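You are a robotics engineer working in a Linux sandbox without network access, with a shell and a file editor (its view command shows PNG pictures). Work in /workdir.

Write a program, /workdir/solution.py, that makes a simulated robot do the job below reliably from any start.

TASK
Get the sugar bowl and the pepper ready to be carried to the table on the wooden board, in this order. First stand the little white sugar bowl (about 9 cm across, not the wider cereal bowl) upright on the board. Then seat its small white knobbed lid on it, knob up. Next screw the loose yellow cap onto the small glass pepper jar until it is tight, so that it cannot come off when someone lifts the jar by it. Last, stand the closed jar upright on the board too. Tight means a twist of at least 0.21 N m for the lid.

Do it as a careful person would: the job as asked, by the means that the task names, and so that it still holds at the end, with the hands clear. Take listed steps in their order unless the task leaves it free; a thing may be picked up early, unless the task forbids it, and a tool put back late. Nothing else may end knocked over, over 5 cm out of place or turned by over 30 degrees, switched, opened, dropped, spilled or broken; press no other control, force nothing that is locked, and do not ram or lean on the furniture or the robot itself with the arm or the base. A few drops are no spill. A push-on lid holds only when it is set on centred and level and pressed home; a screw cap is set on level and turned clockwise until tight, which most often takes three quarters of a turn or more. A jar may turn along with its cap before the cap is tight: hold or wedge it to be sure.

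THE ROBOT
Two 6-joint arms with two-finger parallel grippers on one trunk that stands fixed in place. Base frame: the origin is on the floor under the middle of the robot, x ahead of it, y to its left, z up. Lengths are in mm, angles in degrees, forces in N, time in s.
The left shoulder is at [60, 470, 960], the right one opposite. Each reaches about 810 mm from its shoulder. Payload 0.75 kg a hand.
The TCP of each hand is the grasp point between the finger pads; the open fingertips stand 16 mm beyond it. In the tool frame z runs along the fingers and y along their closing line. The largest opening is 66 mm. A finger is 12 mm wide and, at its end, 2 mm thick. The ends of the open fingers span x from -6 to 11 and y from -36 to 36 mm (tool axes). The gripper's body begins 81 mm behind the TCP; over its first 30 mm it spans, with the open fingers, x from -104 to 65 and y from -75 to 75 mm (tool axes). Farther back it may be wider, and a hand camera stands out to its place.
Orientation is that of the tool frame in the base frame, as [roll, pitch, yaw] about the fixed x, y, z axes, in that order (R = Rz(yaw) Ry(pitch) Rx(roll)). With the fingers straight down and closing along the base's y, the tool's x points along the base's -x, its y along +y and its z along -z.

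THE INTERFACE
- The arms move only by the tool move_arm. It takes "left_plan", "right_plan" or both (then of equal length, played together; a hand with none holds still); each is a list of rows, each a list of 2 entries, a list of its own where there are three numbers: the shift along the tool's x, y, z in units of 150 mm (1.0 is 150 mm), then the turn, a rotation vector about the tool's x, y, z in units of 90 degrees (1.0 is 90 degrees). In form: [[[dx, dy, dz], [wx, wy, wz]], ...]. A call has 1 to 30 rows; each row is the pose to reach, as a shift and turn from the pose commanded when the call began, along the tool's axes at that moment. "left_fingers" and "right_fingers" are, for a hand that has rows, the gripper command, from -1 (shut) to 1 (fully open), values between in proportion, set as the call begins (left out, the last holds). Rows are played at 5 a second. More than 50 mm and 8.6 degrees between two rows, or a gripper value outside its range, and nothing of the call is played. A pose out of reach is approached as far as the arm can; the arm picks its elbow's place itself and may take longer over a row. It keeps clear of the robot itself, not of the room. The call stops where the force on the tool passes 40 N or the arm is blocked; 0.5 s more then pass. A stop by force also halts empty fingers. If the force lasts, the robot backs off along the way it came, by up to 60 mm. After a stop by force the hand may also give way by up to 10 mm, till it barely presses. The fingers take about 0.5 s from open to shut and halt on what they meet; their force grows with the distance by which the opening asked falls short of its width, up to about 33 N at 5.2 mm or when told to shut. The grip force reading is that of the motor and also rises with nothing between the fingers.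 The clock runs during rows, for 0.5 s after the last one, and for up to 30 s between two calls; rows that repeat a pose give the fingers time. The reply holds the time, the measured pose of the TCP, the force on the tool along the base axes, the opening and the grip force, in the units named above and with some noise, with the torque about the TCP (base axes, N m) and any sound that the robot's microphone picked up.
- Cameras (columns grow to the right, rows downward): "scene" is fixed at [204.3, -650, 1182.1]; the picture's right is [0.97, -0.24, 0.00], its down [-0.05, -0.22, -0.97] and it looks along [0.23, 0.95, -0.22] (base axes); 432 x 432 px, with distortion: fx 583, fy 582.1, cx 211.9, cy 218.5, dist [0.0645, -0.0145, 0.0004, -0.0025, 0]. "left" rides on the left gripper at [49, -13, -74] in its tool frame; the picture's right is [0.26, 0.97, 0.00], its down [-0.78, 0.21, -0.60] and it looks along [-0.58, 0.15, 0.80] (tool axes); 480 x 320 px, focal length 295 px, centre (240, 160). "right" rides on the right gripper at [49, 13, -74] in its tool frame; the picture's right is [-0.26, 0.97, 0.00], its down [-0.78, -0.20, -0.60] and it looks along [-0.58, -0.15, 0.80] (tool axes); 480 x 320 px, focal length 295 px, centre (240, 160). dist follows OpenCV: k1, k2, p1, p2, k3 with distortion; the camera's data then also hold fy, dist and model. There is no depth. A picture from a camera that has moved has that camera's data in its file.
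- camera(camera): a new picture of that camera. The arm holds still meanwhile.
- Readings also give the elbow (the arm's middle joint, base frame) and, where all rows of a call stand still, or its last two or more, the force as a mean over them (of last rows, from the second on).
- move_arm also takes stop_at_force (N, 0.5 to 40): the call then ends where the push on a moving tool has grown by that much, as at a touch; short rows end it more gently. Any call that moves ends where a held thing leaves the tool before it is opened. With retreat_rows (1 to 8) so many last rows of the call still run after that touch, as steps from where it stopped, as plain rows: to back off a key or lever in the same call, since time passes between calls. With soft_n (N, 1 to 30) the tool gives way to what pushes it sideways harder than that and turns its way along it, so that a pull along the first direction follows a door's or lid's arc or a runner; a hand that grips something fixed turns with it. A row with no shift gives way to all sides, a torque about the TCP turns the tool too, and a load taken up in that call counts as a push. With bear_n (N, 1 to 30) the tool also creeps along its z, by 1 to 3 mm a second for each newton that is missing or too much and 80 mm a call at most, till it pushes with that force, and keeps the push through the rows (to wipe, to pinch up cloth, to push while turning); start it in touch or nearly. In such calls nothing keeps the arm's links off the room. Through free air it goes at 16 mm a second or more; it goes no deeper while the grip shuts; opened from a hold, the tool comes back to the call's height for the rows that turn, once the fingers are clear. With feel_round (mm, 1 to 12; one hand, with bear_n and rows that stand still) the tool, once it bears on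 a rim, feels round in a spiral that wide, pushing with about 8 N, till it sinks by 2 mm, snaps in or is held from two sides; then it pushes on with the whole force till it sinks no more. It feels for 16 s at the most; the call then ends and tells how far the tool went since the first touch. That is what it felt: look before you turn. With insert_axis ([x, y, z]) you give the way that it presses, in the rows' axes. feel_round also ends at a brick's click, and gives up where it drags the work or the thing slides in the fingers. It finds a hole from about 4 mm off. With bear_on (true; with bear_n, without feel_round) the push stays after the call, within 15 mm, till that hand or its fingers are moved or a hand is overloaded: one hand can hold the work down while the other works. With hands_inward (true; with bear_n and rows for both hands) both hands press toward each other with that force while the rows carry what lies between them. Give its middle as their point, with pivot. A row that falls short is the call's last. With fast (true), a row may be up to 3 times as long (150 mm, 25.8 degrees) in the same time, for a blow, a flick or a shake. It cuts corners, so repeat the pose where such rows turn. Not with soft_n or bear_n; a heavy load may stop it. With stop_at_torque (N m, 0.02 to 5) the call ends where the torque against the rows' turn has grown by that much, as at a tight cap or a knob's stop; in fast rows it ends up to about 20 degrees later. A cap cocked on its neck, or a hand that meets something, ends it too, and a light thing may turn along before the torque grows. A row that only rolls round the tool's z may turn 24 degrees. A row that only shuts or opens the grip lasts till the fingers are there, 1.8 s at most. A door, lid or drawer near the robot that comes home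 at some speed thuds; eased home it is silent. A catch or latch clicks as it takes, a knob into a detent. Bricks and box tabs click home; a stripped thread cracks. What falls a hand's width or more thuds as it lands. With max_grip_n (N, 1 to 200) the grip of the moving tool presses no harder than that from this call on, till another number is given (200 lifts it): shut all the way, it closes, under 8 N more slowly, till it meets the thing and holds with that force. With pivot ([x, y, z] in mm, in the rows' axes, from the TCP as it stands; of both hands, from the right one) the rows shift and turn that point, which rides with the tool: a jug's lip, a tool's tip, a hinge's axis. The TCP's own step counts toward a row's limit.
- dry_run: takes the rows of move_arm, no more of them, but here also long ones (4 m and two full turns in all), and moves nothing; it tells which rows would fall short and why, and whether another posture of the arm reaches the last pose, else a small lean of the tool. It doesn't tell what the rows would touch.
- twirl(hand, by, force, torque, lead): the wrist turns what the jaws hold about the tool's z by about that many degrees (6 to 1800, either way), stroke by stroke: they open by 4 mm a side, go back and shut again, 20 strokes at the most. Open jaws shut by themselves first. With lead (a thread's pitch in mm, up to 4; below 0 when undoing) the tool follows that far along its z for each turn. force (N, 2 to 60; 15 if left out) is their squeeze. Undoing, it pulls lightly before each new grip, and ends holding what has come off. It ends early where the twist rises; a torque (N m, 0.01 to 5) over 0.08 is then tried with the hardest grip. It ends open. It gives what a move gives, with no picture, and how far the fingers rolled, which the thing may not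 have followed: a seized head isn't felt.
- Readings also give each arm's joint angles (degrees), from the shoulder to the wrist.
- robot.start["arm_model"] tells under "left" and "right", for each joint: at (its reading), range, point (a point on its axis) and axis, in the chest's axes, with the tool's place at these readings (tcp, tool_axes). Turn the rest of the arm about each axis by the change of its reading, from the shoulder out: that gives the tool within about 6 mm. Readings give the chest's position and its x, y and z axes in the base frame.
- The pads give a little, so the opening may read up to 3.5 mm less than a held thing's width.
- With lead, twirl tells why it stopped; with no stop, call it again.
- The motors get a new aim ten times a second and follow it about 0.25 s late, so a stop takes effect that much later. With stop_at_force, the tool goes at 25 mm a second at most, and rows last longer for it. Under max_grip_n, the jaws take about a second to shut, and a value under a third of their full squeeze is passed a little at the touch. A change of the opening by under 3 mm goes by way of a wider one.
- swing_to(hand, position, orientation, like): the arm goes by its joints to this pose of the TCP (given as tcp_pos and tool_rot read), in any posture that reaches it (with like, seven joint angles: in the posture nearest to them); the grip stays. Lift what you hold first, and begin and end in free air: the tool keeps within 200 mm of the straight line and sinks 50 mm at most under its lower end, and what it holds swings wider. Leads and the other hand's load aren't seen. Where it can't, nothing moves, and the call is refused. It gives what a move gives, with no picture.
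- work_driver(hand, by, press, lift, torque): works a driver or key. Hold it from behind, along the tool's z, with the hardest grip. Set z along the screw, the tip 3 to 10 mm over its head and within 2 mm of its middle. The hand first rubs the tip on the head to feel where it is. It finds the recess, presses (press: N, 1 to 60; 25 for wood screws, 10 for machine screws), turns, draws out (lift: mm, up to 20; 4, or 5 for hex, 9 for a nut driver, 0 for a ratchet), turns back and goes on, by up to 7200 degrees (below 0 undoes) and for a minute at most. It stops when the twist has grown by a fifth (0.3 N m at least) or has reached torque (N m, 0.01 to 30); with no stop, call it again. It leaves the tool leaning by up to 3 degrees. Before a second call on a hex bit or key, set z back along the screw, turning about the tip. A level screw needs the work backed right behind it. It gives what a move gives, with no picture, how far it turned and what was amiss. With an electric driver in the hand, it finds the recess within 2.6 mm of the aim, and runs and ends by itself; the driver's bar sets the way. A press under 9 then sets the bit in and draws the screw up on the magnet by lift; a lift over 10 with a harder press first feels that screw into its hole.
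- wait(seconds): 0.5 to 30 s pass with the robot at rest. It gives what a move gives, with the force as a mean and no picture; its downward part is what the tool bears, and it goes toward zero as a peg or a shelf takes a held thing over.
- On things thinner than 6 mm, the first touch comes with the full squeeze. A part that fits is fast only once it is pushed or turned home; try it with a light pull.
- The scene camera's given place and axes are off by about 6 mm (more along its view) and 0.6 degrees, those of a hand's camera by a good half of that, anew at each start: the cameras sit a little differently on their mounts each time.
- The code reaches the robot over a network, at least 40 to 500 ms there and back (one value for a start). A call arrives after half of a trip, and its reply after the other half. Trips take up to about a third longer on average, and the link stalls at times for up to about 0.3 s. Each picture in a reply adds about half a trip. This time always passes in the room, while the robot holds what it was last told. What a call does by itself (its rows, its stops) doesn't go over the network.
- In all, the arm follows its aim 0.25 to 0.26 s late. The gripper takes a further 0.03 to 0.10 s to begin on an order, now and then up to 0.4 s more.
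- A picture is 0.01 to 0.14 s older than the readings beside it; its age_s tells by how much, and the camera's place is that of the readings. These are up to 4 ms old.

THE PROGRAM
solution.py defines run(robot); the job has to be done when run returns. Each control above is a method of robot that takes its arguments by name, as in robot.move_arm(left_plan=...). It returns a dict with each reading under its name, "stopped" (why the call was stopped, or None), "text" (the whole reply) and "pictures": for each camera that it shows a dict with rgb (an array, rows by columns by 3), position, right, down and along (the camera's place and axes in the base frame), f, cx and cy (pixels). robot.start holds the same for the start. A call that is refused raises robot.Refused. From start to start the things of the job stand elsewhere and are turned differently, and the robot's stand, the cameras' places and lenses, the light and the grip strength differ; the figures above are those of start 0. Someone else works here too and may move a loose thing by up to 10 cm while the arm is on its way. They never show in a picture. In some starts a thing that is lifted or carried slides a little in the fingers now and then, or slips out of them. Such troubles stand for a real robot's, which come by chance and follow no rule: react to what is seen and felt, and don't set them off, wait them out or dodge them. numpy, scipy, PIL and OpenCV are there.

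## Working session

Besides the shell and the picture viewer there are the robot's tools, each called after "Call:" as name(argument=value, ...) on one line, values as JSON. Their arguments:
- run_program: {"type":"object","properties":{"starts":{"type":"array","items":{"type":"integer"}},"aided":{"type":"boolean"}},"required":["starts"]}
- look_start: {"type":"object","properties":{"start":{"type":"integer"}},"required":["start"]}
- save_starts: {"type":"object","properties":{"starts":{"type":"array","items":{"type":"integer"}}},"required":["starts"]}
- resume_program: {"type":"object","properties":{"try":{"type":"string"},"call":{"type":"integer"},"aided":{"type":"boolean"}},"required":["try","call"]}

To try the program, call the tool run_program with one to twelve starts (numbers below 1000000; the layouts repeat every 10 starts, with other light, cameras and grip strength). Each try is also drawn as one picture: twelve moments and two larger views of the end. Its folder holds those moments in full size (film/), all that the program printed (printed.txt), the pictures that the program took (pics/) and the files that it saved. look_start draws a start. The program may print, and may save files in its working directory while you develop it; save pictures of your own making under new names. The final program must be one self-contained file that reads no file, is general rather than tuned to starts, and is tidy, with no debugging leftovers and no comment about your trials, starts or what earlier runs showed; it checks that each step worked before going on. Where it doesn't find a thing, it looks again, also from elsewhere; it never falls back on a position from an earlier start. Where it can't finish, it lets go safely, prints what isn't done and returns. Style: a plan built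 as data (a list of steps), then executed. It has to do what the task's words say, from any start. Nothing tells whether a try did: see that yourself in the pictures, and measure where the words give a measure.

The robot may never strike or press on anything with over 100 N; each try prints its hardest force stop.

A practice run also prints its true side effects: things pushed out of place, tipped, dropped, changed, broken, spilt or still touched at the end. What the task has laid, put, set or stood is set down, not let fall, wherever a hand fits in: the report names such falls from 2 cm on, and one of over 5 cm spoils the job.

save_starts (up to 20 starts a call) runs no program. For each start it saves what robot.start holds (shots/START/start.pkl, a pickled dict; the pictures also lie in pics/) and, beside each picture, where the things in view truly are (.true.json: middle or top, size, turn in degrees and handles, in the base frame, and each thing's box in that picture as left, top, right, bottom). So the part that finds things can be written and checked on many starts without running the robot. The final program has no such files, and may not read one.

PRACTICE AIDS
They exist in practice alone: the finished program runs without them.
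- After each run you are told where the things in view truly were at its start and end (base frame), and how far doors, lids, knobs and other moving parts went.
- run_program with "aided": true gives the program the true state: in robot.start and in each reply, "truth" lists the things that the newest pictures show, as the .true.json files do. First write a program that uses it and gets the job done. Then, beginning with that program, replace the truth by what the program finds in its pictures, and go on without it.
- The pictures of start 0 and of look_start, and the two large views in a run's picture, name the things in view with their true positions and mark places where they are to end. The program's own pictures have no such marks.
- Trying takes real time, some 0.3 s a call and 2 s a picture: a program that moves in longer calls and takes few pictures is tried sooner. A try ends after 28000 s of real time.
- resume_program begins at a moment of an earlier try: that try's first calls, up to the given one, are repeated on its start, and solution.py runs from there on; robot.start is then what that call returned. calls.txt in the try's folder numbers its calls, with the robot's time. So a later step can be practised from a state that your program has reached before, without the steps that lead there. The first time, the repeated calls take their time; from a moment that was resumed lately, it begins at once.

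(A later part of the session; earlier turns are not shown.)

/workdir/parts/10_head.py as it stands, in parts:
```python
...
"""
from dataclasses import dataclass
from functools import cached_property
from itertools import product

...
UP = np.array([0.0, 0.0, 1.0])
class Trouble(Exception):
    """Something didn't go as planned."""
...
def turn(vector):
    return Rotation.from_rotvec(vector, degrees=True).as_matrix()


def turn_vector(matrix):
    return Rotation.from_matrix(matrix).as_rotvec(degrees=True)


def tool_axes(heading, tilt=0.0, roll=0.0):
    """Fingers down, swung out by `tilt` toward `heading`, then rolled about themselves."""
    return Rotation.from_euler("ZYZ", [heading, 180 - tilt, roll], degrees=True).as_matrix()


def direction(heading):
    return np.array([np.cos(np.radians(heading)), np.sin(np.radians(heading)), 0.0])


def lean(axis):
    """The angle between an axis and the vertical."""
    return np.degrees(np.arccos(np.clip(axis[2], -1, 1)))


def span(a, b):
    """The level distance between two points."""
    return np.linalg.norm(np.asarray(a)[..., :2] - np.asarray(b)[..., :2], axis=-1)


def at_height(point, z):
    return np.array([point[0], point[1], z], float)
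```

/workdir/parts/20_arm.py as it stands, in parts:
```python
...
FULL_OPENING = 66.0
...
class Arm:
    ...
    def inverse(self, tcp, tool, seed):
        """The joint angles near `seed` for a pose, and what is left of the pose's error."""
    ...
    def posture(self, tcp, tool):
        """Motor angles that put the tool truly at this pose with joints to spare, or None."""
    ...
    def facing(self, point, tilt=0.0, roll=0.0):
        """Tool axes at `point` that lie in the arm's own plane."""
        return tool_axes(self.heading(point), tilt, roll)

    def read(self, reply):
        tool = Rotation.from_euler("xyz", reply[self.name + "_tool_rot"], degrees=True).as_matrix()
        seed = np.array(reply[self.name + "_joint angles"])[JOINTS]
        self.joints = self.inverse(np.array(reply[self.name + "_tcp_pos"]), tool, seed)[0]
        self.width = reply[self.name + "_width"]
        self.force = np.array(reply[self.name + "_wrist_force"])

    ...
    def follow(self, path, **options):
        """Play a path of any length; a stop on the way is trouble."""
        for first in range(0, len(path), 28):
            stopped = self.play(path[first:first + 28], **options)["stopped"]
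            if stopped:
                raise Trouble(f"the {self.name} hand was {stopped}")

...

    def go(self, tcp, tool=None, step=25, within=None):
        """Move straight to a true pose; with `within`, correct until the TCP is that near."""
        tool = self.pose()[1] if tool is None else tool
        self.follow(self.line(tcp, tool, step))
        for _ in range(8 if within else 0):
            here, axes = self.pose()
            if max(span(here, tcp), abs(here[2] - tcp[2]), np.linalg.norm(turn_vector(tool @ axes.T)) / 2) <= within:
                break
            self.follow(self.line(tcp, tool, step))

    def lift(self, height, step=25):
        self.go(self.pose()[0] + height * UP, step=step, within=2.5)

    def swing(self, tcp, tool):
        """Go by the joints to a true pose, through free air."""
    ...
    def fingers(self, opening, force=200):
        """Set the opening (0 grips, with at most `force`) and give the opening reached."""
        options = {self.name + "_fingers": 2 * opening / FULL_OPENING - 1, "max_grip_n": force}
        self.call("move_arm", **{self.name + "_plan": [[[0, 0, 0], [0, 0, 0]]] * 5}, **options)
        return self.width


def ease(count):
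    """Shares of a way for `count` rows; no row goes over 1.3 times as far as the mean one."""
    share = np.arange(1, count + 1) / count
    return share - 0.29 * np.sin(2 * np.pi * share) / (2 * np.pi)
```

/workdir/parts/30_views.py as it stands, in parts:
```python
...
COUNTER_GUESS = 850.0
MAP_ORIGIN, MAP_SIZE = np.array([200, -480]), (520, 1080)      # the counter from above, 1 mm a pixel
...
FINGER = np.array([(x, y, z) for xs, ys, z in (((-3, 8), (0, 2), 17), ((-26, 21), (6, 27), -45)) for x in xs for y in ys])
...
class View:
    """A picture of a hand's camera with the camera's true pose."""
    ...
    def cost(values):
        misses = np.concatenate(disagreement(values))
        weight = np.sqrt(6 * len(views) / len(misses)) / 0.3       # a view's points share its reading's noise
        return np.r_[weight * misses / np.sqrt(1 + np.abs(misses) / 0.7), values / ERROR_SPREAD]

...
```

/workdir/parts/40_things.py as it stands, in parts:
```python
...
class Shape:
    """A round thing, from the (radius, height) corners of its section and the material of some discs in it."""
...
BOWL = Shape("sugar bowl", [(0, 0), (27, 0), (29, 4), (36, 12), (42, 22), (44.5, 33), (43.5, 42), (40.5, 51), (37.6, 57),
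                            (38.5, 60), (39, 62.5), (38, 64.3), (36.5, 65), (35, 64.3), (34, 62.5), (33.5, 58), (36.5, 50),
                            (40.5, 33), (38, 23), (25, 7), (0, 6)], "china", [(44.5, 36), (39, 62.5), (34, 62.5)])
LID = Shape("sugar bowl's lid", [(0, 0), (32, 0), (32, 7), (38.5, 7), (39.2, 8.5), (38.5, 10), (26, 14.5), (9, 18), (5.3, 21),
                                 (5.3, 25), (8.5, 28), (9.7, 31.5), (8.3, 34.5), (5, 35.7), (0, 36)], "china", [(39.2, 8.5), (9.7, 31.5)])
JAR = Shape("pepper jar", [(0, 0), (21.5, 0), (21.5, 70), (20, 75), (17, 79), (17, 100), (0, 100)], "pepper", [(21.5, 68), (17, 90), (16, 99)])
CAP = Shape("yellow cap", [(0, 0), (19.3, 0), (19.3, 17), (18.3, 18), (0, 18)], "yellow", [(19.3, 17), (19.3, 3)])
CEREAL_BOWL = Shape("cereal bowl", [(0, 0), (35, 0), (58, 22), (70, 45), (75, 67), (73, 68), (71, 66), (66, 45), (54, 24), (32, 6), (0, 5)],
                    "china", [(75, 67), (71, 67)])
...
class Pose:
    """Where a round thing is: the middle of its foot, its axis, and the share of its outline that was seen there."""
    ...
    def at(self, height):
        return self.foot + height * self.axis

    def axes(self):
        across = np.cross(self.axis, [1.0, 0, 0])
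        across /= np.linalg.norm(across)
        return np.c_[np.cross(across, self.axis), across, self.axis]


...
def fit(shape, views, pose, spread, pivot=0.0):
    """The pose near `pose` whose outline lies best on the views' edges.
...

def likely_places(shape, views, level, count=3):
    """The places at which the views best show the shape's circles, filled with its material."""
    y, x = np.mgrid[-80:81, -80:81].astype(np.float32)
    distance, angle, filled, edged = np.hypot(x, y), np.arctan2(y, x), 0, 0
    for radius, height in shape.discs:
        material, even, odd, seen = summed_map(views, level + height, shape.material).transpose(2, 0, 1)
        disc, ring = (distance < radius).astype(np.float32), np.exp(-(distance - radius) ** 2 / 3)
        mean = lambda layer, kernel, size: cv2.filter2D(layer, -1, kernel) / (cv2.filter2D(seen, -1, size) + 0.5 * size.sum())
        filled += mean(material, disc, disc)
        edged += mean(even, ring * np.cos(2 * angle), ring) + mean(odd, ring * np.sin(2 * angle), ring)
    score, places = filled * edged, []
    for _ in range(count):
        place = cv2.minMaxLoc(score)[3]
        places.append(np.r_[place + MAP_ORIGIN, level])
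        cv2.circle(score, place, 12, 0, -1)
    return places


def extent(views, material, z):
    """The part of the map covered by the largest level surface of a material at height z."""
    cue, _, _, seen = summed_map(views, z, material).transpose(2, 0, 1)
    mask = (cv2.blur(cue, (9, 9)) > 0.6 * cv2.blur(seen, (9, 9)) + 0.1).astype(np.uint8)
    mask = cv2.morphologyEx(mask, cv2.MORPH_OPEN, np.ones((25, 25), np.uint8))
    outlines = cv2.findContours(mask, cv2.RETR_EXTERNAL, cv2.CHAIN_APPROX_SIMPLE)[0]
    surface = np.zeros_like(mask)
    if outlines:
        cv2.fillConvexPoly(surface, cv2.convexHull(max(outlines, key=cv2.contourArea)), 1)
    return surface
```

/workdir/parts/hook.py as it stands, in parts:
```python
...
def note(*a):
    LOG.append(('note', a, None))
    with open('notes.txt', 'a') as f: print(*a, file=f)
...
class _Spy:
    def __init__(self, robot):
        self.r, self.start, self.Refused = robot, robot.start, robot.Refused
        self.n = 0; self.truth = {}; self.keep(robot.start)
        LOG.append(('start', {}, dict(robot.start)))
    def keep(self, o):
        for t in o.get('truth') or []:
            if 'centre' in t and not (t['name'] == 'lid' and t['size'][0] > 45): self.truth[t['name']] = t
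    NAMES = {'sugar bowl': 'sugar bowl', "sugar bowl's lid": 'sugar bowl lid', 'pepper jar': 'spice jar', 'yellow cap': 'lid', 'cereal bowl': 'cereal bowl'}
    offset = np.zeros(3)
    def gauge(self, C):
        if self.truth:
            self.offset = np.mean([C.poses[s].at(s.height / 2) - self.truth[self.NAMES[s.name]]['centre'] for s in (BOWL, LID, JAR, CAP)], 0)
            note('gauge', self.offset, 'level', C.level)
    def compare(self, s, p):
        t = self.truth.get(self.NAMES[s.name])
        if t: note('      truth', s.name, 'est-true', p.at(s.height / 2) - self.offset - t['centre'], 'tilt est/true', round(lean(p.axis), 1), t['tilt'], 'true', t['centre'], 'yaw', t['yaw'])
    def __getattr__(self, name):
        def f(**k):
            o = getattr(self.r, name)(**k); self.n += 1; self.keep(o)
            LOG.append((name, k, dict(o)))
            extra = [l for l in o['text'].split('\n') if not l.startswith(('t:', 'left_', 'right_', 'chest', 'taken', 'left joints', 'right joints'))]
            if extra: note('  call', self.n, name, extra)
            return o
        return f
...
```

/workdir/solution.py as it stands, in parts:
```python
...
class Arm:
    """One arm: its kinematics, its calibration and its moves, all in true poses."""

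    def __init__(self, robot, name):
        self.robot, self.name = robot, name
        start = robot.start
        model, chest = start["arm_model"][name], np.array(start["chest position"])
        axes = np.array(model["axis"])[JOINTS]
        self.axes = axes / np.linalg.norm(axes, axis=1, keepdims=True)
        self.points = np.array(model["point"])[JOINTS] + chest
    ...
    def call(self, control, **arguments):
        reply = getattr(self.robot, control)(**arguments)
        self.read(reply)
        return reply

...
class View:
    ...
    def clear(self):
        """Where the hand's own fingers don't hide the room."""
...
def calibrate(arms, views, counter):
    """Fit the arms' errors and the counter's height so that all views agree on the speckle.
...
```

View /workdir/dev/a.png

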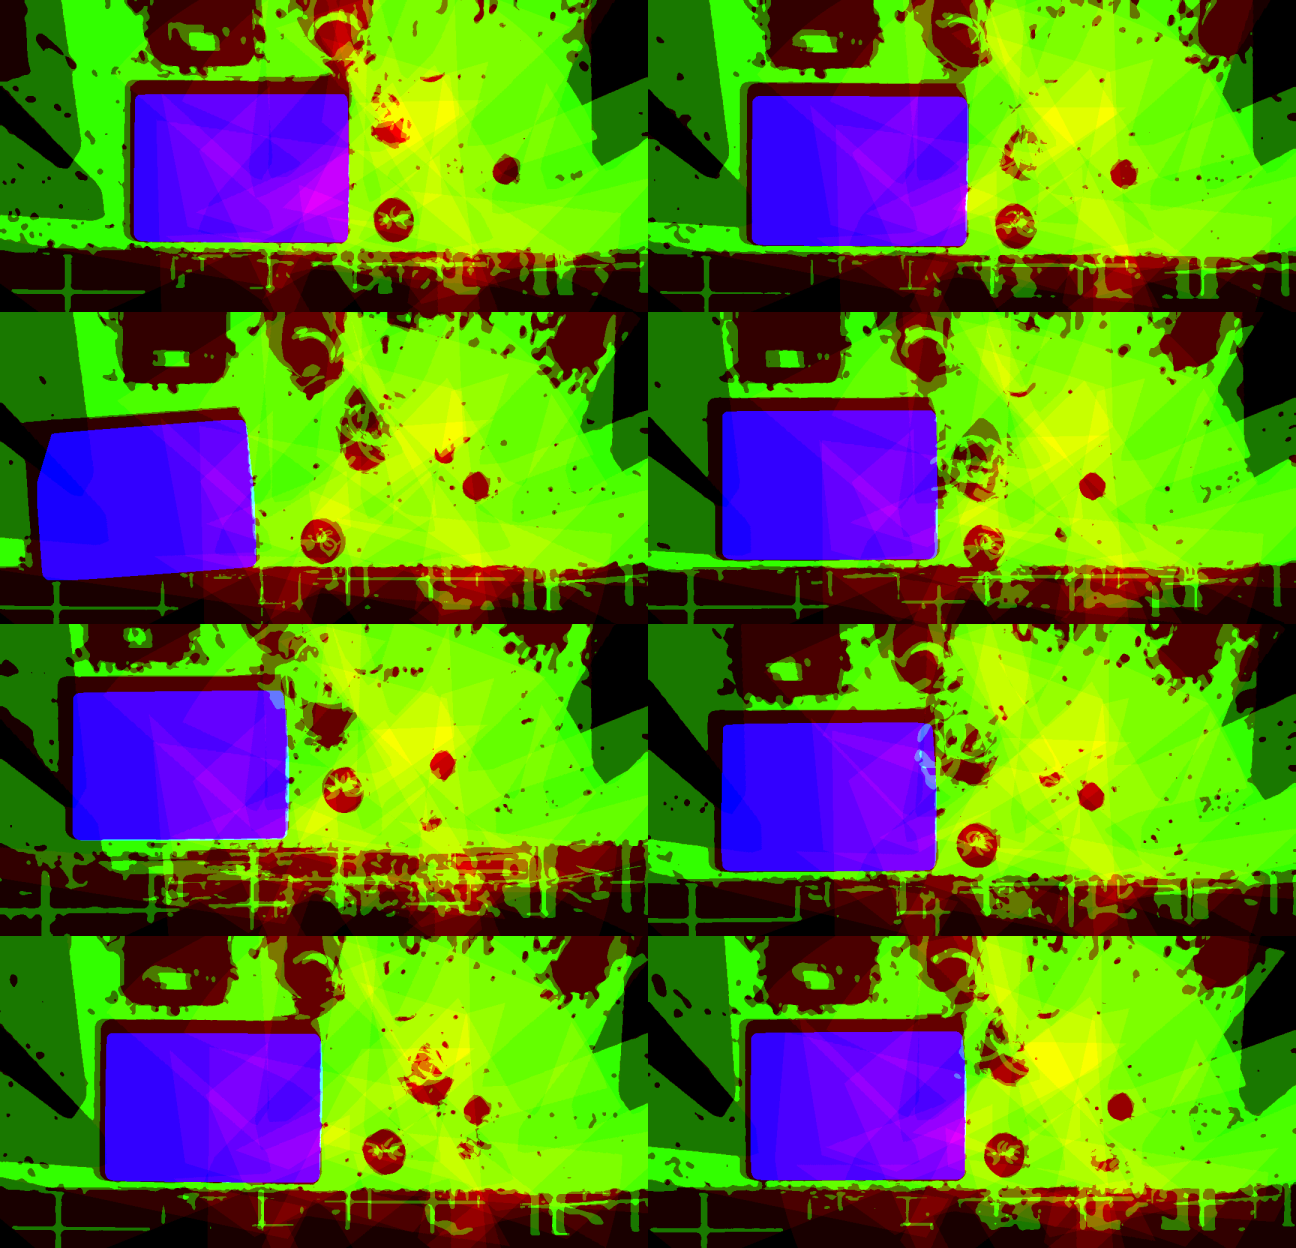

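```bash
cd /workdir; cp -r parts parts_old; 
python3 - <<'E'
s=open('parts/10_head.py').read()
s=s.replace("from dataclasses import dataclass\n","from dataclasses import dataclass, replace\n")
open('parts/10_head.py','w').write(s)
s=open('parts/40_things.py').read()
s=s.replace('''CEREAL_BOWL = Shape(''','''CLOSED_JAR = Shape("closed pepper jar", [(0, 0), (21.5, 0), (21.5, 70), (20, 75), (17, 79), (17, 84), (19.3, 84), (19.3, 101),
                                         (18.3, 102), (0, 102)], "pepper", [(21.5, 68)])
CEREAL_BOWL = Shape(''')
s=s.replace('''def likely_places(shape, views, level, count=3):
    """The places at which the views best show the shape's circles, filled with its material."""''','''def likely_places(shape, views, level, area, count=2):
    """The places in an area at which the views best show the shape's circles, filled with its material."""''')
s=s.replace("score, places = filled * edged, []","score, places = filled * edged * area, []")
s=s.replace('''    return surface''','''    return surface > 0''')
open('parts/40_things.py','w').write(s.rstrip('\n')+'\n\n\n')
E
cat > parts/50_handling.py <<'E'
# ---------------------------------------------------------------- handling

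BOARD_THICKNESS = 22
FREE_HEIGHT = 140       # over the counter; nothing in the working area is as tall
WORKING_DEPTH = 270     # from the counter's front edge; other things stand behind that
MARGIN = 16             # what hands and loads keep sideways from other things
MAP = np.dstack(np.meshgrid(*(MAP_ORIGIN[i] + np.arange(MAP_SIZE[i]) for i in range(2))))


def box(xs, ys, zs):
    edges = (np.linspace(*ends, int(np.ptp(ends) / 15) + 2) for ends in (xs, ys, zs))
    return np.stack(np.meshgrid(*edges), -1).reshape(-1, 3)


BODY = np.vstack([box((35, 65), (-35, 35), (-95, -62)), box((-25, 35), (-75, 75), (-110, -81)),
                  box((-110, -25), (-25, 25), (-120, -94)), box((-35, 35), (-40, 40), (-230, -125))])


def hand_points(opening):
    """Points all over the hand, in the tool's axes."""
    finger = np.vstack([FINGER[:4] + share * (FINGER[4:] - FINGER[:4]) for share in np.linspace(0, 1.6, 9)])
    return np.vstack([BODY] + [(finger + [0, opening / 2, 0]) * [1, side, 1] for side in (-1, 1)])


@dataclass(frozen=True)
class Grip:
    """A way to pinch and carry a thing."""
    height: float       # of the pinch over the thing's foot
    offsets: tuple      # of the pinch from the thing's axis, along the closing line
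    pad: tuple          # the place of the pinch in the tool's axes
    tilts: tuple        # of the hand, the best first
    swivels: tuple      # of the hand out of the arm's plane, the best first
    opening: float      # on the way in and out
    widths: tuple       # between which the fingers halt on it
    clearance: float    # under it on the way
    pace: float         # on the way, in mm a row


SOME_SWIVELS = (0, 15, -15, 30, -30, 45, -45)
ALL_SWIVELS = SOME_SWIVELS + (60, -60, 90, -90, 120, -120)
RIM_GRIP = Grip(58, (-36.3, 36.3), (2.5, 0, 7), (15, 25, 35, 45, 52), SOME_SWIVELS, 30, (1, 12), 22, 10)
KNOB_GRIP = Grip(31.5, (0,), (2.5, 0, 7), (10, 20, 30, 40, 50, 60), SOME_SWIVELS, 44, (13, 21), 10, 10)
JAR_GRIP = Grip(62, (0,), (2.5, 0, 5), (85, 75, 65, 55), SOME_SWIVELS, 66, (37, 45), 6, 4)
CAP_GRIP = Grip(11, (0,), (0, 0, 10), (0, 15, 30, 45), ALL_SWIVELS, 60, (33, 41), 10, 8)
GRIPS = {BOWL: RIM_GRIP, LID: KNOB_GRIP, JAR: JAR_GRIP, CLOSED_JAR: JAR_GRIP, CAP: CAP_GRIP}


def look_up(layer, points):
    """A map's values under some points."""
    cells = np.clip(np.round(points[..., :2] - MAP_ORIGIN), 0, np.array(MAP_SIZE) - 1).astype(int)
    return layer[cells[..., 1], cells[..., 0]]


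def headroom(terrain, points):
    """How far the points could sink before one of them touches the terrain."""
    return np.min(points[..., 2] - look_up(terrain, points), axis=-1)


def inset(area):
    """How far each point of the map lies inside an area."""
    return cv2.distanceTransform(area.astype(np.uint8), cv2.DIST_L2, 5)


class Counter:
    """What is known of the counter: its height, its top and the board as areas of the map, and the pose of each thing."""

    def __init__(self):
        self.level, self.top, self.board, self.poses, self.hands = COUNTER_GUESS, None, None, {}, []

    def working_area(self):
        return self.top & (np.cumsum(self.top, axis=1) < WORKING_DEPTH) | self.board

    def surface(self, point):
        return self.level + BOARD_THICKNESS * float(look_up(self.board, point))

    def heights(self, *ignored):
        """The height of the board and of the things at each point of the map."""
        heights = (self.level + BOARD_THICKNESS * self.board).astype(np.float32)
        for shape, pose in self.poses.items():
            if shape not in ignored:
                under = span(MAP, pose.foot) < shape.radius
                heights[under] = np.maximum(heights[under], pose.foot[2] + shape.height)
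        return heights

    def terrain(self, hand, *ignored):
        """The height that a hand has to keep over each point of the map."""
        heights = self.heights(*ignored)
        for other in self.hands:
            if other is not hand and other.held:
                tcp, tool = other.pose()
                points = tcp + hand_points(other.width) @ tool.T
                cells = np.clip(np.round(points[:, :2] - MAP_ORIGIN), 0, np.array(MAP_SIZE) - 1).astype(int)
                np.maximum.at(heights, (cells[:, 1], cells[:, 0]), points[:, 2])
        return cv2.dilate(heights, cv2.getStructuringElement(cv2.MORPH_ELLIPSE, (2 * MARGIN + 1,) * 2))

    def spots(self, shape, on_board, cost):
        """The places at which a thing has room to stand, those of least `cost` first."""
        level = self.level + BOARD_THICKNESS * on_board
        room = inset(self.working_area() & (np.abs(self.heights(shape) - level) < 1))
        places = MAP[::15, ::15][room[::15, ::15] > shape.radius + 30]
        return [at_height(place, level) for place in places[np.argsort(cost(places))]]


class Hand(Arm):
    """An arm that looks at, takes, carries and sets down the things on the counter."""

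    def __init__(self, robot, name, counter):
        super().__init__(robot, name)
        self.counter = counter
        self.held, self.hold = None, None       # the shape in the fingers and its pose in the tool's axes
        counter.hands.append(self)

    # -------- moving the empty hand

    def free_height(self, tool):
        """The TCP's height at which the whole hand is over everything."""
        return self.counter.level + FREE_HEIGHT - (hand_points(FULL_OPENING) @ tool[2]).min()

    def within_reach(self, tcp, tool):
        """The point, drawn toward the shoulder as far as the arm needs it."""
        back = -direction(self.heading(tcp))
        return next((tcp + d * back for d in range(0, 120, 10) if self.posture(tcp + d * back, tool) is not None), tcp)

    def rise(self):
        tcp, tool = self.pose()
        if tcp[2] < self.free_height(tool) - 10:
            self.go(self.within_reach(at_height(tcp, self.free_height(tool)), tool), step=30)

    def travel(self, tcp, tool):
        """Go over everything to a pose."""
        self.rise()
        self.swing(self.within_reach(at_height(tcp, max(tcp[2], self.free_height(tool))), tool), tool)
        if tcp[2] < self.free_height(tool):
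            self.go(tcp, tool)

    def park(self):
        tcp = np.array([280, 400 * self.side, self.counter.level + 250])
        self.travel(tcp, self.facing(tcp))

    # -------- looking

    def look(self):
        return View(self, self.robot.camera(camera=self.name)["pictures"][self.name])

    def look_around(self, point, rolls=(-50, 50, 0)):
        """Views of a point through the open fingers, from several sides."""
        views = []
        for roll in rolls:
            for tilt in (0, 15, 30, 45, 60):
                tool = self.facing(point, tilt, roll)
                sight = tool @ self.mount[0]
                tcp = point + sight * max((self.free_height(tool) - point[2]) / max(sight[2], 1), 0.3)
                if span(tcp, point) < 250 and self.posture(tcp, tool) is not None:
                    self.travel(tcp, tool)
                    views.append(self.look())
                    break
        if not views:
            raise Trouble(f"the {self.name} hand can't look at {np.round(point)}")
        return views

    # -------- taking

    def pinch(self, grip, point, tilt, swivel, offset):
        tool = tool_axes(self.heading(point) + swivel, tilt)
        return point + tool @ ([0, offset, 0] - np.array(grip.pad)), tool

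    def gets_to(self, tcp, tool, grip, terrain):
        """Whether the open hand can come in to this pose and lift from it."""
        way = np.vstack([tcp + (hand_points(grip.opening) - [0, 0, back]) @ tool.T for back in (0, 30, 60)])
        return headroom(terrain, way) > 1 and self.posture(tcp + 30 * UP, tool) is not None

    def grasp(self, grip, point, terrain, goal=None):
        """The best pinch at `point` as (tilt, swivel, offset, swivel at the goal), or None."""
        choices = sorted((i + j + k / 2, tilt, swivel, offset) for i, tilt in enumerate(grip.tilts)
                         for j, swivel in enumerate(grip.swivels) for k, offset in enumerate(grip.offsets))
        for _, tilt, swivel, offset in choices:
            if self.gets_to(*self.pinch(grip, point, tilt, swivel, offset), grip, terrain):
                for last in grip.swivels:
                    if goal is None or self.gets_to(*self.pinch(grip, goal + grip.height * UP, tilt, last, offset), grip, terrain):
                        return tilt, swivel, offset, last
                    if last == grip.swivels[-1] and swivel == grip.swivels[0] and len(grip.tilts) == 1:
                        return None
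        return None

    def take(self, shape, grip, tilt, swivel, offset):
        """Look at a thing from close by, then pinch it."""
        pose = self.counter.poses[shape]
        tcp, tool = self.pinch(grip, pose.at(grip.height), tilt, swivel, offset)
        self.travel(tcp - 60 * tool[:, 2], tool)
        for back, opening in ((60, FULL_OPENING), (28, grip.opening)):
            self.go(tcp - back * tool[:, 2], tool, within=3)
            if abs(self.width - opening) > 3:
                self.fingers(opening)
            seen = fit(shape, [self.look()], pose, [3, 3, 0, 0, 0])
            note('take', shape.name, (tilt, swivel, offset), 'shift', seen.foot - pose.foot, 'match', round(seen.match, 2)); self.robot.compare(shape, seen)
            if seen.match < 0.25:
                raise Trouble(f"the {shape.name} isn't where it was")
        tcp += seen.foot - pose.foot
        self.go(tcp, tool, step=8, within=1.5)
        note('  at grasp', self.pose()[0] - tcp)
        self.hold_at(seen)
        self.held = shape
        self.fingers(0)
        note('  width', self.width, 'moved by grip', self.pose()[0] - tcp)
        if not grip.widths[0] < self.width < grip.widths[1]:
            self.let_go()
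            raise Trouble(f"the {self.name} hand missed the {shape.name}")

    # -------- carrying

    def hold_at(self, pose):
        tcp, tool = self.pose()
        self.hold = Pose((pose.foot - tcp) @ tool, pose.axis @ tool)

    def load(self):
        """The pose of the held thing."""
        tcp, tool = self.pose()
        return Pose(tcp + tool @ self.hold.foot, tool @ self.hold.axis)

    def check_load(self):
        """See how the held thing lies in the fingers now."""
        before = self.load()
        pose = fit(self.held, [self.look()], before, [3, 3, 3, 5, 5], GRIPS[self.held].height)
        note('  in hand', self.held.name, 'shift', pose.foot - before.foot, 'axis', pose.axis * 57.3, 'match', round(pose.match, 2), 'width', self.width); self.robot.compare(self.held, pose)
        if pose.match > 0.3:
            self.hold_at(pose)

    def swivel(self):
        """How far the hand is turned out of the arm's plane."""
        tool = self.pose()[1]
        return (np.degrees(np.arctan2(-tool[0, 1], tool[1, 1])) - self.heading(self.load().foot) + 180) % 360 - 180

    def holding_at(self, foot, swivel):
        """The pose of the hand in which the held thing stands upright at `foot`."""
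        tool = self.pose()[1]
        axis = tool @ self.hold.axis
        righting = np.cross(axis, UP)
        tool = turn(lean(axis) * righting / (np.linalg.norm(righting) + 1e-9)) @ tool
        heading = np.degrees(np.arctan2(-tool[0, 1], tool[1, 1]))
        tool = turn((self.heading(foot) + swivel - heading) * UP) @ tool
        return foot - tool @ self.hold.foot, tool

    def carry(self, goal, swivel):
        """Bring the held thing to just over `goal`, by the way on which it stays lowest."""
        shape, grip, start, first = self.held, GRIPS[self.held], self.load().foot, self.swivel()
        terrain, room = self.counter.terrain(self, shape), inset(self.counter.working_area())
        body = shape.points[::8, ::6].reshape(-1, 3) @ self.hold.axes().T
        points = np.vstack([hand_points(self.width), self.hold.foot + body])
        across, ways = np.cross(goal - start, UP) / (span(start, goal) + 1e-9), []
        for bend in range(-100, 101, 20):
            shares = np.linspace(0, 1, int((span(start, goal) + abs(bend)) / 10) + 2)
            feet = np.array([at_height(start + s * (goal - start) + np.sin(np.pi * s) * bend * across, self.counter.level)
                             for s in shares])
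            poses = [self.holding_at(foot, first + s * (swivel - first)) for foot, s in zip(feet, shares)]
            lifts = np.array([grip.clearance - headroom(terrain, tcp + points @ tool.T) for tcp, tool in poses])
            lifts = np.max(lifts - 1.5 * span(feet[:, None], feet), axis=1)
            astray = np.maximum(shape.radius + 15 - look_up(room, feet), 0)
            ways.append((lifts.mean() + lifts.max() + abs(bend) / 10 + astray.max(),
                         [(tcp + lift * UP, tool) for (tcp, tool), lift in zip(poses, lifts)]))
        poses = min(ways, key=lambda way: way[0])[1]
        note('  carry cost', [round(w[0]) for w in ways], len(poses))
        self.go(*poses[0], step=grip.pace, within=2.5)
        self.follow(self.through(poses[1:], grip.pace))

    def set_down(self, foot):
        """Lower the held thing onto what is under `foot`."""
        swivel = self.swivel()
        self.go(*self.holding_at(foot + 6 * UP, swivel), step=GRIPS[self.held].pace, within=1)
        note('  over', self.load().foot - foot, self.force)
        for _ in range(3):
            self.go(*self.holding_at(foot - 2 * UP, swivel), step=3)
            note('  down', self.load().foot - foot, self.force)
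            if self.load().foot[2] < foot[2] + 0.5:
                break
        self.counter.poses[self.held] = Pose(at_height(self.load().foot, foot[2]), UP)

    def let_go(self):
        """Open the fingers and draw them back."""
        self.fingers(GRIPS[self.held].opening)
        self.held = None
        tcp, tool = self.pose()
        self.go(tcp - 60 * tool[:, 2] + 5 * UP, tool, step=12)
        self.fingers(FULL_OPENING)


E
python3 - <<'E'
s=open('/workdir/parts/20_arm.py').read()
old=s[s.index("    def go(self"):s.index("    def lift(self")]
new='''    def through(self, poses, step):
        """Motor angles along a way through some true poses, at an even pace."""
        poses = [self.pose()] + poses
        corners, joints = [], self.joints + self.errors[:6]
        for tcp, tool in poses:
            joints, miss = self.inverse(tcp, tool, joints)
            if miss > 1:
                raise Trouble(f"the way of the {self.name} hand leads out of its reach")
            corners.append(joints - self.errors[:6])
        rows = np.cumsum([0] + [max(np.linalg.norm(b[0] - a[0]) / step, np.linalg.norm(turn_vector(b[1] @ a[1].T)) / 4)
                                for a, b in zip(poses, poses[1:])])
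        stations = rows[-1] * ease(int(1.3 * rows[-1]) + 1)
        return list(np.transpose([np.interp(stations, rows, angles) for angles in np.transpose(corners)]))

'''+old
s=s.replace(old,new)
open('/workdir/parts/20_arm.py','w').write(s)
E
```

```text
(no output)
```

```bash
cd /workdir; python3 - <<'E'
s=open('/workdir/parts/50_handling.py').read()
old=s[s.index("    def gets_to(self"):s.index("    def take(self")]
new='''    def pinches(self, grip, point, terrain):
        """The (tilt, swivel, offset) with which the hand can come in to a point and lift from it, the best first."""
        choices = sorted((i + j + k / 2, tilt, swivel, offset) for i, tilt in enumerate(grip.tilts)
                         for j, swivel in enumerate(grip.swivels) for k, offset in enumerate(grip.offsets))
        way_in = np.vstack([hand_points(grip.opening) - [0, 0, back] for back in (0, 30, 60)])
        for _, *choice in choices:
            tcp, tool = self.pinch(grip, point, *choice)
            if headroom(terrain, tcp + way_in @ tool.T) > 1 and self.posture(tcp + 30 * UP, tool) is not None:
                yield choice

    def way(self, shape, grip, goals):
        """The first of the goals to which this hand can move a thing, the pinch for it and the swivel there; or None."""
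        terrain = self.counter.terrain(self, shape)
        firsts = list(self.pinches(grip, self.counter.poses[shape].at(grip.height), terrain))
        for goal in islice(goals, 25 if firsts else 0):
            for first, last in product(firsts, self.pinches(grip, goal + grip.height * UP, terrain)):
                if first[::2] == last[::2]:
                    return goal, first, last[1]
        return None

'''
s=s.replace(old,new)
s=s.replace('''    def let_go(self):''','''    def put_back(self):
        """Get rid of what the hand holds, where it was taken from."""
        least, most = GRIPS[self.held].widths
        foot = self.counter.poses[self.held].foot
        if least < self.width < most and np.linalg.norm(self.load().foot - foot) > 4:
            self.carry(foot, self.swivel())
            self.set_down(foot)
        self.let_go()

    def let_go(self):''')
open('/workdir/parts/50_handling.py','w').write(s)
s=open('/workdir/parts/10_head.py').read()
s=s.replace("import product","import islice, product")
open('/workdir/parts/10_head.py','w').write(s)
E
cat > parts/60_job.py <<'E'
# ---------------------------------------------------------------- the job

LID_SEAT = 58           # the height of the lid's foot over the bowl's
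CAP_SEAT = 84           # the height of the tight cap's foot over the jar's
TRIES = 8
HOLDING_GRIP = replace(JAR_GRIP, tilts=(85,))       # leaves room for the other hand over the jar
TURNING_GRIP = replace(CAP_GRIP, tilts=(0,))

# The poses from which each hand looks over the counter: heading and distance from its shoulder, height, tilt, roll.
SURVEY = {
    "right": [(30, 300, 270, -10, 0), (52, 390, 260, -10, 40), (58, 450, 210, -5, 60), (45, 480, 190, 0, 130),
              (50, 520, 170, 25, 0), (42, 470, 190, -5, -70), (40, 380, 170, -18, -20)],
    "left": [(-25, 280, 290, -12, 0), (-48, 360, 280, -10, -58), (-60, 500, 170, 0, -75), (-58, 450, 210, -5, -28),
             (-57, 560, 170, 25, 0), (-52, 490, 180, 0, 78), (-50, 420, 180, -15, 30)],
}


class Job:
    """The steps of the job, and the checks that tell whether each is done."""

    def __init__(self, robot):
        self.robot = robot
        self.counter = Counter()
        self.poses = self.counter.poses
        self.left, self.right = Hand(robot, "left", self.counter), Hand(robot, "right", self.counter)
        self.calibrated = self.tight = False

    # -------- finding the things

    def survey(self):
        """Look over the whole counter and find everything anew."""
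        counter, views = self.counter, []
        self.left.park()
        for hand in (self.right, self.left):
            for heading, distance, height, tilt, roll in SURVEY[hand.name]:
                tcp = at_height(hand.shoulder + distance * direction(heading), counter.level + height)
                hand.swing(tcp, hand.facing(tcp, tilt, roll))
                views.append(hand.look())
            hand.park()
        if not self.calibrated:
            counter.level, miss = calibrate(counter.hands, views, counter.level)
            note('calibration', counter.level, miss); self.robot.calibrated(counter)
            self.calibrated = miss < 1
        counter.top = extent(views, "stone", counter.level)
        counter.board = extent(views, "wood", counter.level + BOARD_THICKNESS)
        self.poses.clear()
        for shape, seats in ((CEREAL_BOWL, [0]), (LID, [0, LID_SEAT]), (BOWL, [0]), (CAP, [0, CAP_SEAT]), (JAR, [0])):
            self.poses[shape] = self.find(shape, views, seats)
        self.robot.gauge(counter)

    def find(self, shape, views, seats):
        counter = self.counter
        surfaces = (counter.level, counter.top & ~counter.board), (counter.level + BOARD_THICKNESS, counter.board)
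        places = [place for seat, (level, area) in product(seats, surfaces)
                  for place in likely_places(shape, views, level + seat, area)]
        poses = [fit(shape, views, Pose(place, UP), [5, 5, 0, 0, 0]) for place in places]
        note('find', shape.name, [(p.foot.round().astype(int).tolist(), round(p.match, 2)) for p in poses])
        return max(poses, key=lambda pose: pose.match)

    def inspect(self, hand, shape, spread):
        """Look at a thing from close by, where it should be."""
        before = self.poses[shape]
        views = hand.look_around(before.at(shape.height * 0.7))
        self.poses[shape] = fit(shape, views, before, spread, shape.height / 2)
        note('inspect', shape.name, len(views), 'shift', self.poses[shape].foot - before.foot, 'axis', self.poses[shape].axis * 57.3, 'match', round(self.poses[shape].match, 2)); self.robot.compare(shape, self.poses[shape])
        if self.poses[shape].match < 0.25:
            raise Trouble(f"the {shape.name} isn't where it should be")
        return views

    # -------- moving the things

    def move(self, hand, shape, grip, goals):
        """Set a thing down on the first goal that suits the hand, which keeps hold of it."""
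        way = hand.way(shape, grip, goals)
        if way is None:
            self.bring_near(hand, shape, grip)
            way = hand.way(shape, grip, goals)
        if way is None:
            raise Trouble(f"the {hand.name} hand has no way to move the {shape.name}")
        self.transfer(hand, shape, grip, *way)

    def transfer(self, hand, shape, grip, goal, pinch, swivel):
        note('transfer', hand.name, shape.name, self.poses[shape].foot, '->', goal, pinch, swivel)
        if not hand.held:
            hand.take(shape, grip, *pinch)
        hand.lift(10, step=4)
        hand.check_load()
        hand.carry(goal, swivel)
        hand.check_load()
        hand.set_down(goal)

    def bring_near(self, hand, shape, grip):
        """Move a thing, by either hand, to where `hand` can get at it with this grip."""
        raise Trouble("no relay")

    def board_spots(self, shape, shift):
        wish = MAP[self.counter.board].mean(0) + shift
        return self.counter.spots(shape, True, lambda places: span(places, wish))

    def work_spots(self):
        """Places for the jar at which the left hand can hold it while the right one gets the cap and turns it."""
        jar, cap = self.poses[JAR].foot, self.poses[CAP].foot

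        def cost(places):
            to_left, to_right = span(places, self.left.shoulder), span(places, self.right.shoulder)
            wrists = places + (self.left.shoulder[:2] - places) * 130 / to_left[:, None]
            faults = to_left - 700, to_right - 460, 110 - span(places, cap), 190 - span(wrists, cap)
            return span(places, jar) + 4 * np.maximum(faults, 0).sum(0)
        return self.counter.spots(JAR, False, cost)

    # -------- the steps

    def stand_bowl(self):
        self.move(self.left, BOWL, RIM_GRIP, self.board_spots(BOWL, [30, 65]))
        self.left.let_go()
        self.inspect(self.left, BOWL, [4, 4, 1.5, 0, 0])

    def seat_lid(self):
        self.move(self.left, LID, KNOB_GRIP, [self.poses[BOWL].at(LID_SEAT)])
        self.left.let_go()
        views = self.inspect(self.left, LID, [3, 3, 3, 5, 5])

    def screw_cap(self):
        left, right = self.left, self.right
        self.move(left, JAR, HOLDING_GRIP, self.work_spots())
        left.look()
        self.inspect(right, JAR, [3, 3, 1.5, 0, 0])
        jar = self.poses[JAR]
        views = []
        for roll in (-45, 45):
            right.go(jar.at(128), right.facing(jar.foot, 0, roll), within=2)
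            views.append(right.look())
            note('neck', fit(JAR, views[-1:], jar, [2, 2, 0, 0, 0])); self.robot.compare(JAR, fit(JAR, views[-1:], jar, [2, 2, 0, 0, 0]))
        note('neck', fit(JAR, views, jar, [2, 2, 1.5, 0, 0])); self.robot.compare(JAR, fit(JAR, views, jar, [2, 2, 1.5, 0, 0]))
        right.lift(30)
        pinch = next(right.pinches(TURNING_GRIP, self.poses[CAP].at(TURNING_GRIP.height), self.counter.terrain(right, CAP)), None)
        right.take(CAP, TURNING_GRIP, *pinch)
        right.lift(10, step=4)
        right.check_load()
        right.carry(jar.at(CAP_SEAT), 0)
        right.check_load()
        note('hold', right.hold)
        right.go(*right.holding_at(jar.at(104), 0), step=6, within=0.7)
        left.look(); right.check_load()
        for height in (98, 94, 90, 86, 82):
            right.go(*right.holding_at(jar.at(height), 0), step=2)
            left.look()
            note('lower', height, right.load().foot - jar.foot, right.force); self.robot.compare(CAP, right.load())
        right.look()
        reply = right.call("twirl", hand="right", by=540, force=15, torque=0.3, lead=3)
        note(reply['text'])
        left.look(); right.look()
        note('after', right.load().foot - jar.foot, right.force); self.robot.compare(CAP, right.load()); self.robot.compare(JAR, jar)
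        right.trail = np.zeros(6)
        right.let_go()
        right.park()
        self.tight = True
        self.poses[CLOSED_JAR] = self.poses.pop(JAR)
        del self.poses[CAP]
        left.held = CLOSED_JAR

    def stand_jar(self):
        self.move(self.left, CLOSED_JAR, HOLDING_GRIP, self.board_spots(CLOSED_JAR, [-10, -90]))
        self.left.let_go()
        self.inspect(self.left, CLOSED_JAR, [4, 4, 1.5, 2, 2])


E
cat > parts/probe6.py <<'E'
def run(robot):
    job = Job(robot)
    job.survey()
    for _ in range(3):
        try:
            job.screw_cap(); break
        except Trouble as e:
            note('TROUBLE', e); print('T', e)
            for h in (job.right, job.left):
                if h.held: h.put_back()
                h.fingers(66); h.park()
            job.survey()
    job.stand_jar()
    job.left.park()
E
python3 - <<'E'
s=open('/workdir/parts/hook.py').read()
s=s.replace("'cereal bowl': 'cereal bowl'}","'cereal bowl': 'cereal bowl', 'closed pepper jar': 'spice jar'}")
s=s.replace('''    def gauge(self, C):
        if self.truth:''','''    def calibrated(self, C):
        _pickle.dump((C.level, [a.errors for a in C.hands]), open('cal.pkl', 'wb'))
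    def gauge(self, C):
        if self.truth and not self.offset.any():''')
s=s.replace("np.mean([C.poses[s]","np.median([C.poses[s]")
open('/workdir/parts/hook.py','w').write(s)
E
cat parts/[0-9]*.py parts/probe6.py parts/hook.py > solution.py; python3 -c "import solution"
```

```text
(no output)
```

Call:
run_program(starts=[5], aided=true)

```text
start 5: the program crashed; ended at 234 s after 106 calls; force stops 0; side effects: spice jar is still touched; picture: runs/011_start5/film.png
truly, at the start (base frame, mm): sugar bowl middle [500.0, 0.0, 882.0], turned 90.0 degrees; chopping board top [435.0, 250.0, 872.0], turned 90.0 degrees; sugar bowl lid middle [351.0, 3.0, 868.0], turned -175.0 degrees; spice jar middle [343.0, -160.0, 900.0], turned 54.0 degrees; lid middle [430.0, -190.0, 859.0], turned 90.0 degrees; wooden board middle [435.0, 250.0, 861.0], turned 90.0 degrees; spoon middle [600.0, -130.0, 859.0], turned 94.0 degrees; cereal bowl middle [640.0, 90.0, 884.0], turned -90.0 degrees; kitchen scale tare button middle [624.0, 255.0, 869.0], slid to -0.0 (shut 0.0, open 2.0); top bench drawer middle [511.0, 129.0, 706.0], slid to 0.0 (shut 0.0, open 400.0); rice cooker heat dial middle [713.0, -130.0, 902.0], turned to 210.0 degrees (shut 210.0, open 0.0); mug middle [650.0, -350.0, 897.0], turned 150.0 degrees
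truly, at the end (base frame, mm): sugar bowl middle [500.0, 0.0, 882.0], turned 90.0 degrees; chopping board top [435.0, 250.0, 872.0], turned 90.0 degrees; sugar bowl lid middle [351.0, 3.0, 868.0], turned -175.0 degrees; spice jar middle [354.0, -119.0, 900.0], turned 67.0 degrees; lid middle [354.0, -119.0, 945.0], turned -177.0 degrees; spoon middle [600.0, -130.0, 859.0], turned 94.0 degrees; cereal bowl middle [640.0, 90.0, 884.0], turned -90.0 degrees; rice cooker heat dial middle [713.0, -130.0, 902.0], turned to 210.0 degrees (shut 210.0, open 0.0); top bench drawer middle [511.0, 129.0, 706.0], slid to 0.0 (shut 0.0, open 400.0); mug middle [650.0, -350.0, 897.0], turned 150.0 degrees; wooden board middle [435.0, 250.0, 861.0], turned 90.0 degrees; tongs middle [595.0, -564.0, 865.0], turned 90.0 degrees
truly, parts that move: kitchen scale tare button slides from 0 (shut) to 2 (open) mm: -0 at the start, -0 to -0 on the way, -0 at the end; top bench drawer slides from 0 (shut) to 400 (open) mm: 0 at the start, 0 to 0 on the way, 0 at the end; rice cooker heat dial turns from 210 (shut) to 0 (open) degrees: 210 at the start, 210 to 210 on the way, 210 at the end
Traceback (most recent call last):
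  File "solution.py", line 1081, in run
    try: _run(_Spy(robot))
         ~~~~^^^^^^^^^^^^^
  File "solution.py", line 1041, in run
    job.stand_jar()
    ~~~~~~~~~~~~~^^
  File "solution.py", line 1024, in stand_jar
    self.move(self.left, CLOSED_JAR, HOLDING_GRIP, self.board_spots(CLOSED_JAR, [-10, -90]))
    ~~~~~~~~~^^^^^^^^^^^^^^^^^^^^^^^^^^^^^^^^^^^^^^^^^^^^^^^^^^^^^^^^^^^^^^^^^^^^^^^^^^^^^^^
  File "solution.py", line 937, in move
    self.bring_near(hand, shape, grip)
    ~~~~~~~~~~~~~~~^^^^^^^^^^^^^^^^^^^
  File "solution.py", line 955, in bring_near
    raise Trouble("no relay")
<run_path>.Trouble: no relay

Traceback (most recent call last):
  File "solution.py", line 1083, in run
    finally: _pickle.dump(LOG, open('log.pkl', 'wb'))
             ~~~~~~~~~~~~^^^^^^^^^^^^^^^^^^^^^^^^^^^^
_pickle.PicklingError: Can't pickle <class '<run_path>.Pose'>: import of module '<run_path>' failed
```

```bash
cd /workdir; cat runs/011_start5/notes.txt; ls runs/011_start5/pics | tr '\n' ' '; sed -i "s/LOG.append(('note', a, None))/LOG.append(('note', str(a), None))/" parts/hook.py
```

```text
calibration 851.4232765049435 0.13544299939331594
find cereal bowl [([614, 61, 851], np.float64(0.19)), ([603, 33, 851], np.float64(0.16)), ([576, 84, 873], np.float64(0.19)), ([573, 76, 873], np.float64(0.19))]
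find sugar bowl's lid [([355, 4, 851], np.float64(0.86)), ([510, 0, 851], np.float64(0.23)), ([543, 345, 873], np.float64(0.24)), ([543, 295, 873], np.float64(0.23)), ([502, 2, 909], np.float64(0.47)), ([502, 2, 909], np.float64(0.47)), ([498, 71, 931], np.float64(0.17)), ([502, 120, 931], np.float64(0.22))]
find sugar bowl [([503, 2, 851], np.float64(0.73)), ([503, 2, 851], np.float64(0.73)), ([568, 89, 873], np.float64(0.12)), ([534, 78, 873], np.float64(0.15))]
find yellow cap [([433, -188, 851], np.float64(0.63)), ([434, -188, 851], np.float64(0.57)), ([436, 85, 873], np.float64(0.25)), ([426, 85, 873], np.float64(0.24)), ([407, -212, 935], np.float64(0.25)), ([407, -212, 935], np.float64(0.24)), ([436, 149, 957], np.float64(0.18)), ([512, 136, 957], np.float64(0.16))]
find pepper jar [([347, -158, 851], np.float64(0.5)), ([595, -349, 851], np.float64(0.27)), ([545, 282, 873], np.float64(0.21)), ([533, 282, 873], np.float64(0.17))]
gauge [3.6 1.7 1.4] level 851.4232765049435
transfer left pepper jar [ 346.8 -158.3  851.4] -> [ 365.  -120.   851.4] [85, 15, 0] 30
take pepper jar (85, 15, 0) shift [ 3.1 -1.4  0. ] match 0.34
      truth pepper jar est-true [ 3.3 -1.3  0. ] tilt est/true 0.0 0 true [343.0, -160.0, 900.0] yaw 54.0
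take pepper jar (85, 15, 0) shift [ 5.2 -3.2  0. ] match 0.36
      truth pepper jar est-true [ 5.4 -3.2  0. ] tilt est/true 0.0 0 true [343.0, -160.0, 900.0] yaw 54.0
  at grasp [ 0.8 -0.1 -0.6]
  width 38.8 moved by grip [ 0.9 -0.9 -1.2]
  in hand pepper jar shift [ 2.3 -2.6  5.4] axis [-1.8  3.5 57.2] match 0.45 width 38.8
      truth pepper jar est-true [ 4.1 -4.   4.8] tilt est/true 3.9 1 true [345.0, -159.0, 908.0] yaw 55.0
  carry cost [59, 57, 55, 33, 14, 12, 14, 40, 46, 50, 52] 6
  in hand pepper jar shift [-0.5  0.4 -1. ] axis [ 1.3 -1.2 57.3] match 0.35 width 38.8
      truth pepper jar est-true [ 6.9 -3.3  3.2] tilt est/true 1.7 4 true [356.0, -119.0, 901.0] yaw 73.0
  over [ 0.3 -0.5  7.3] [ 1.2 -5.   6.9]
  down [ 1.1 -1.1  7.2] [-3.  13.5 12. ]
  down [ 1.4 -1.9  6.9] [-3.2  6.3 13.4]
  down [ 1.6 -2.   6.9] [-3.5 10.6 16.8]
inspect pepper jar 3 shift [-8.3  4.5 -0.9] axis [ 0.   0.  57.3] match 0.47
      truth pepper jar est-true [ 0.7  0.8 -0.9] tilt est/true 0.0 0 true [354.0, -120.0, 900.0] yaw 72.0
neck Pose(foot=array([ 358.2, -117.8,  850.5]), axis=array([0., 0., 1.]), match=np.float64(0.3880597014925373))
      truth pepper jar est-true [ 0.6  0.5 -0.9] tilt est/true 0.0 0 true [354.0, -120.0, 900.0] yaw 72.0
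neck Pose(foot=array([ 357.7, -118.2,  850.5]), axis=array([0., 0., 1.]), match=np.float64(0.42105263157894735))
      truth pepper jar est-true [ 0.1  0.1 -0.9] tilt est/true 0.0 0 true [354.0, -120.0, 900.0] yaw 71.0
neck Pose(foot=array([ 357.9, -118.1,  850.9]), axis=array([0., 0., 1.]), match=np.float64(0.39325842696629215))
      truth pepper jar est-true [ 0.4  0.2 -0.5] tilt est/true 0.0 0 true [354.0, -120.0, 900.0] yaw 71.0
take yellow cap (0, 15, 0) shift [ 0.1 -0.2  0. ] match 0.89
      truth yellow cap est-true [0.  0.1 0. ] tilt est/true 0.0 0 true [430.0, -190.0, 859.0] yaw 90.0
take yellow cap (0, 15, 0) shift [ 0.3 -0.1  0. ] match 0.89
      truth yellow cap est-true [0.2 0.2 0. ] tilt est/true 0.0 0 true [430.0, -190.0, 859.0] yaw 90.0
  at grasp [-0.2 -0.1  1.1]
  width 37.9 moved by grip [-0.3 -0.2  0.7]
  in hand yellow cap shift [ 0.1 -0.  -0.5] axis [-0.  -0.5 57.3] match 0.51 width 37.9
      truth yellow cap est-true [ 1.1 -0.2 -1. ] tilt est/true 0.5 0 true [429.0, -190.0, 867.0] yaw 90.0
  carry cost [173, 175, 179, 191, 195, 200, 199, 191, 178, 173, 159] 22
  in hand yellow cap shift [-0.1 -0.1 -0. ] axis [-0.2  0.9 57.3] match 0.4 width 37.9
      truth yellow cap est-true [-0.6  0.2 -1.2] tilt est/true 0.9 1 true [352.0, -120.0, 970.0] yaw 87.0
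hold Pose(foot=array([-0.2, -0.3, 22.6]), axis=array([ 0.,  0., -1.]), match=0.0)
  in hand yellow cap shift [-0.1 -0.1  0.3] axis [-0.   0.  57.3] match 0.44 width 37.9
      truth yellow cap est-true [-0.5  0.4 -1.4] tilt est/true 0.0 0 true [355.0, -120.0, 964.0] yaw 87.0
lower 98 [-0.1 -0.1 99.7] [ 2.4  3.6 10.3]
      truth yellow cap est-true [-0.4 -0.4 -1.2] tilt est/true 0.0 0 true [355.0, -119.0, 959.0] yaw 88.0
lower 94 [ 0.3 -0.1 92.9] [1.2 2.4 6.1]
      truth yellow cap est-true [-0.   0.7 -1. ] tilt est/true 0.1 6 true [355.0, -120.0, 952.0] yaw 88.0
lower 90 [ 0.  -0.  89.5] [3.  3.8 6.6]
      truth yellow cap est-true [ 0.8  0.7 -1.4] tilt est/true 0.3 6 true [354.0, -120.0, 949.0] yaw 87.0
lower 86 [ 0.8  0.7 89.1] [ 7.3  8.2 15.8]
      truth yellow cap est-true [ 0.4  0.3 -0.8] tilt est/true 0.7 5 true [355.0, -119.0, 948.0] yaw 87.0
lower 82 [ 1.   0.6 88.1] [-2.3 -3.8 14.3]
      truth yellow cap est-true [ 0.6  0.2 -1.8] tilt est/true 1.0 1 true [355.0, -119.0, 948.0] yaw 87.0
  call 100 twirl ['fingers rolled: 273.0', 'strokes: 7', 'stopped: the twist at the wrist rose to the torque asked for']
t: 223.5
left_tcp_pos: [366.0, -116.3, 910.6]
left_tool_rot: [-172.3, 81.6, 155.8]
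left_wrist_force: [0.1, 0.4, 14.7]
left_mean force: [0.71, -0.18, 15.18]
left_ft_torque: [0.01, -0.06, 0.07]
left_width: 38.2
left_grip_force: 29.1
left_joint angles: [74.0, 47.4, 0.0, 79.4, 64.0, -47.6, -45.6]
left_elbow: [134.1, 220.1, 1118.2]
right_tcp_pos: [357.3, -121.4, 961.9]
right_tool_rot: [-177.9, 3.2, 140.8]
right_wrist_force: [-3.4, -5.5, -2.9]
right_mean force: [-5.03, -6.47, -2.93]
right_ft_torque: [0.08, 0.01, -0.02]
right_width: 59.1
right_grip_force: 0.1
right_joint angles: [50.9, 22.6, 0.0, 77.6, -3.1, 82.0, 90.6]
right_elbow: [166.2, -338.7, 1212.0]
chest position: [-0.0, -0.2, 960.1]
chest axes: [[1.0, 0.0, 0.0002], [0.0, 1.0, -0.0001], [-0.0002, 0.0001, 1.0]]
fingers rolled: 273.0
strokes: 7
stopped: the twist at the wrist rose to the torque asked for
after [-1.3 -0.5 90.8] [-3.4 -5.5 -2.9]
      truth yellow cap est-true [-0.5 -0.6  3.9] tilt est/true 1.5 0 true [354.0, -119.0, 945.0] yaw -177.0
      truth pepper jar est-true [ 0.7 -0.2 -0.9] tilt est/true 0.0 0 true [354.0, -119.0, 900.0] yaw 67.0
000_left.json 000_left.png 000_right.json 000_right.png 000_scene.json 000_scene.png 004_right.json 004_right.png 006_right.json 006_right.png 008_right.json 008_right.png 011_right.json 011_right.png 014_right.json 014_right.png 016_right.json 016_right.png 019_right.json 019_right.png 023_left.json 023_left.png 025_left.json 025_left.png 028_left.json 028_left.png 030_left.json 030_left.png 033_left.json 033_left.png 035_left.json 035_left.png 038_left.json 038_left.png 045_left.json 045_left.png 048_left.json 048_left.png 053_left.json 053_left.png 057_left.json 057_left.png 072_left.json 072_left.png 075_right.json 075_right.png 077_right.json 077_right.png 080_right.json 080_right.png 082_right.json 082_right.png 085_right.json 085_right.png 090_right.json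 090_right.png 094_right.json 094_right.png 098_right.json 098_right.png 104_right.json 104_right.png 107_left.json 107_left.png 108_right.json 108_right.png 110_left.json 110_left.png 112_left.json 112_left.png 114_left.json 114_left.png 117_left.json 117_left.png 119_left.json 119_left.png 120_right.json 120_right.png 123_left.json 123_left.png 124_right.json 124_right.png 
```

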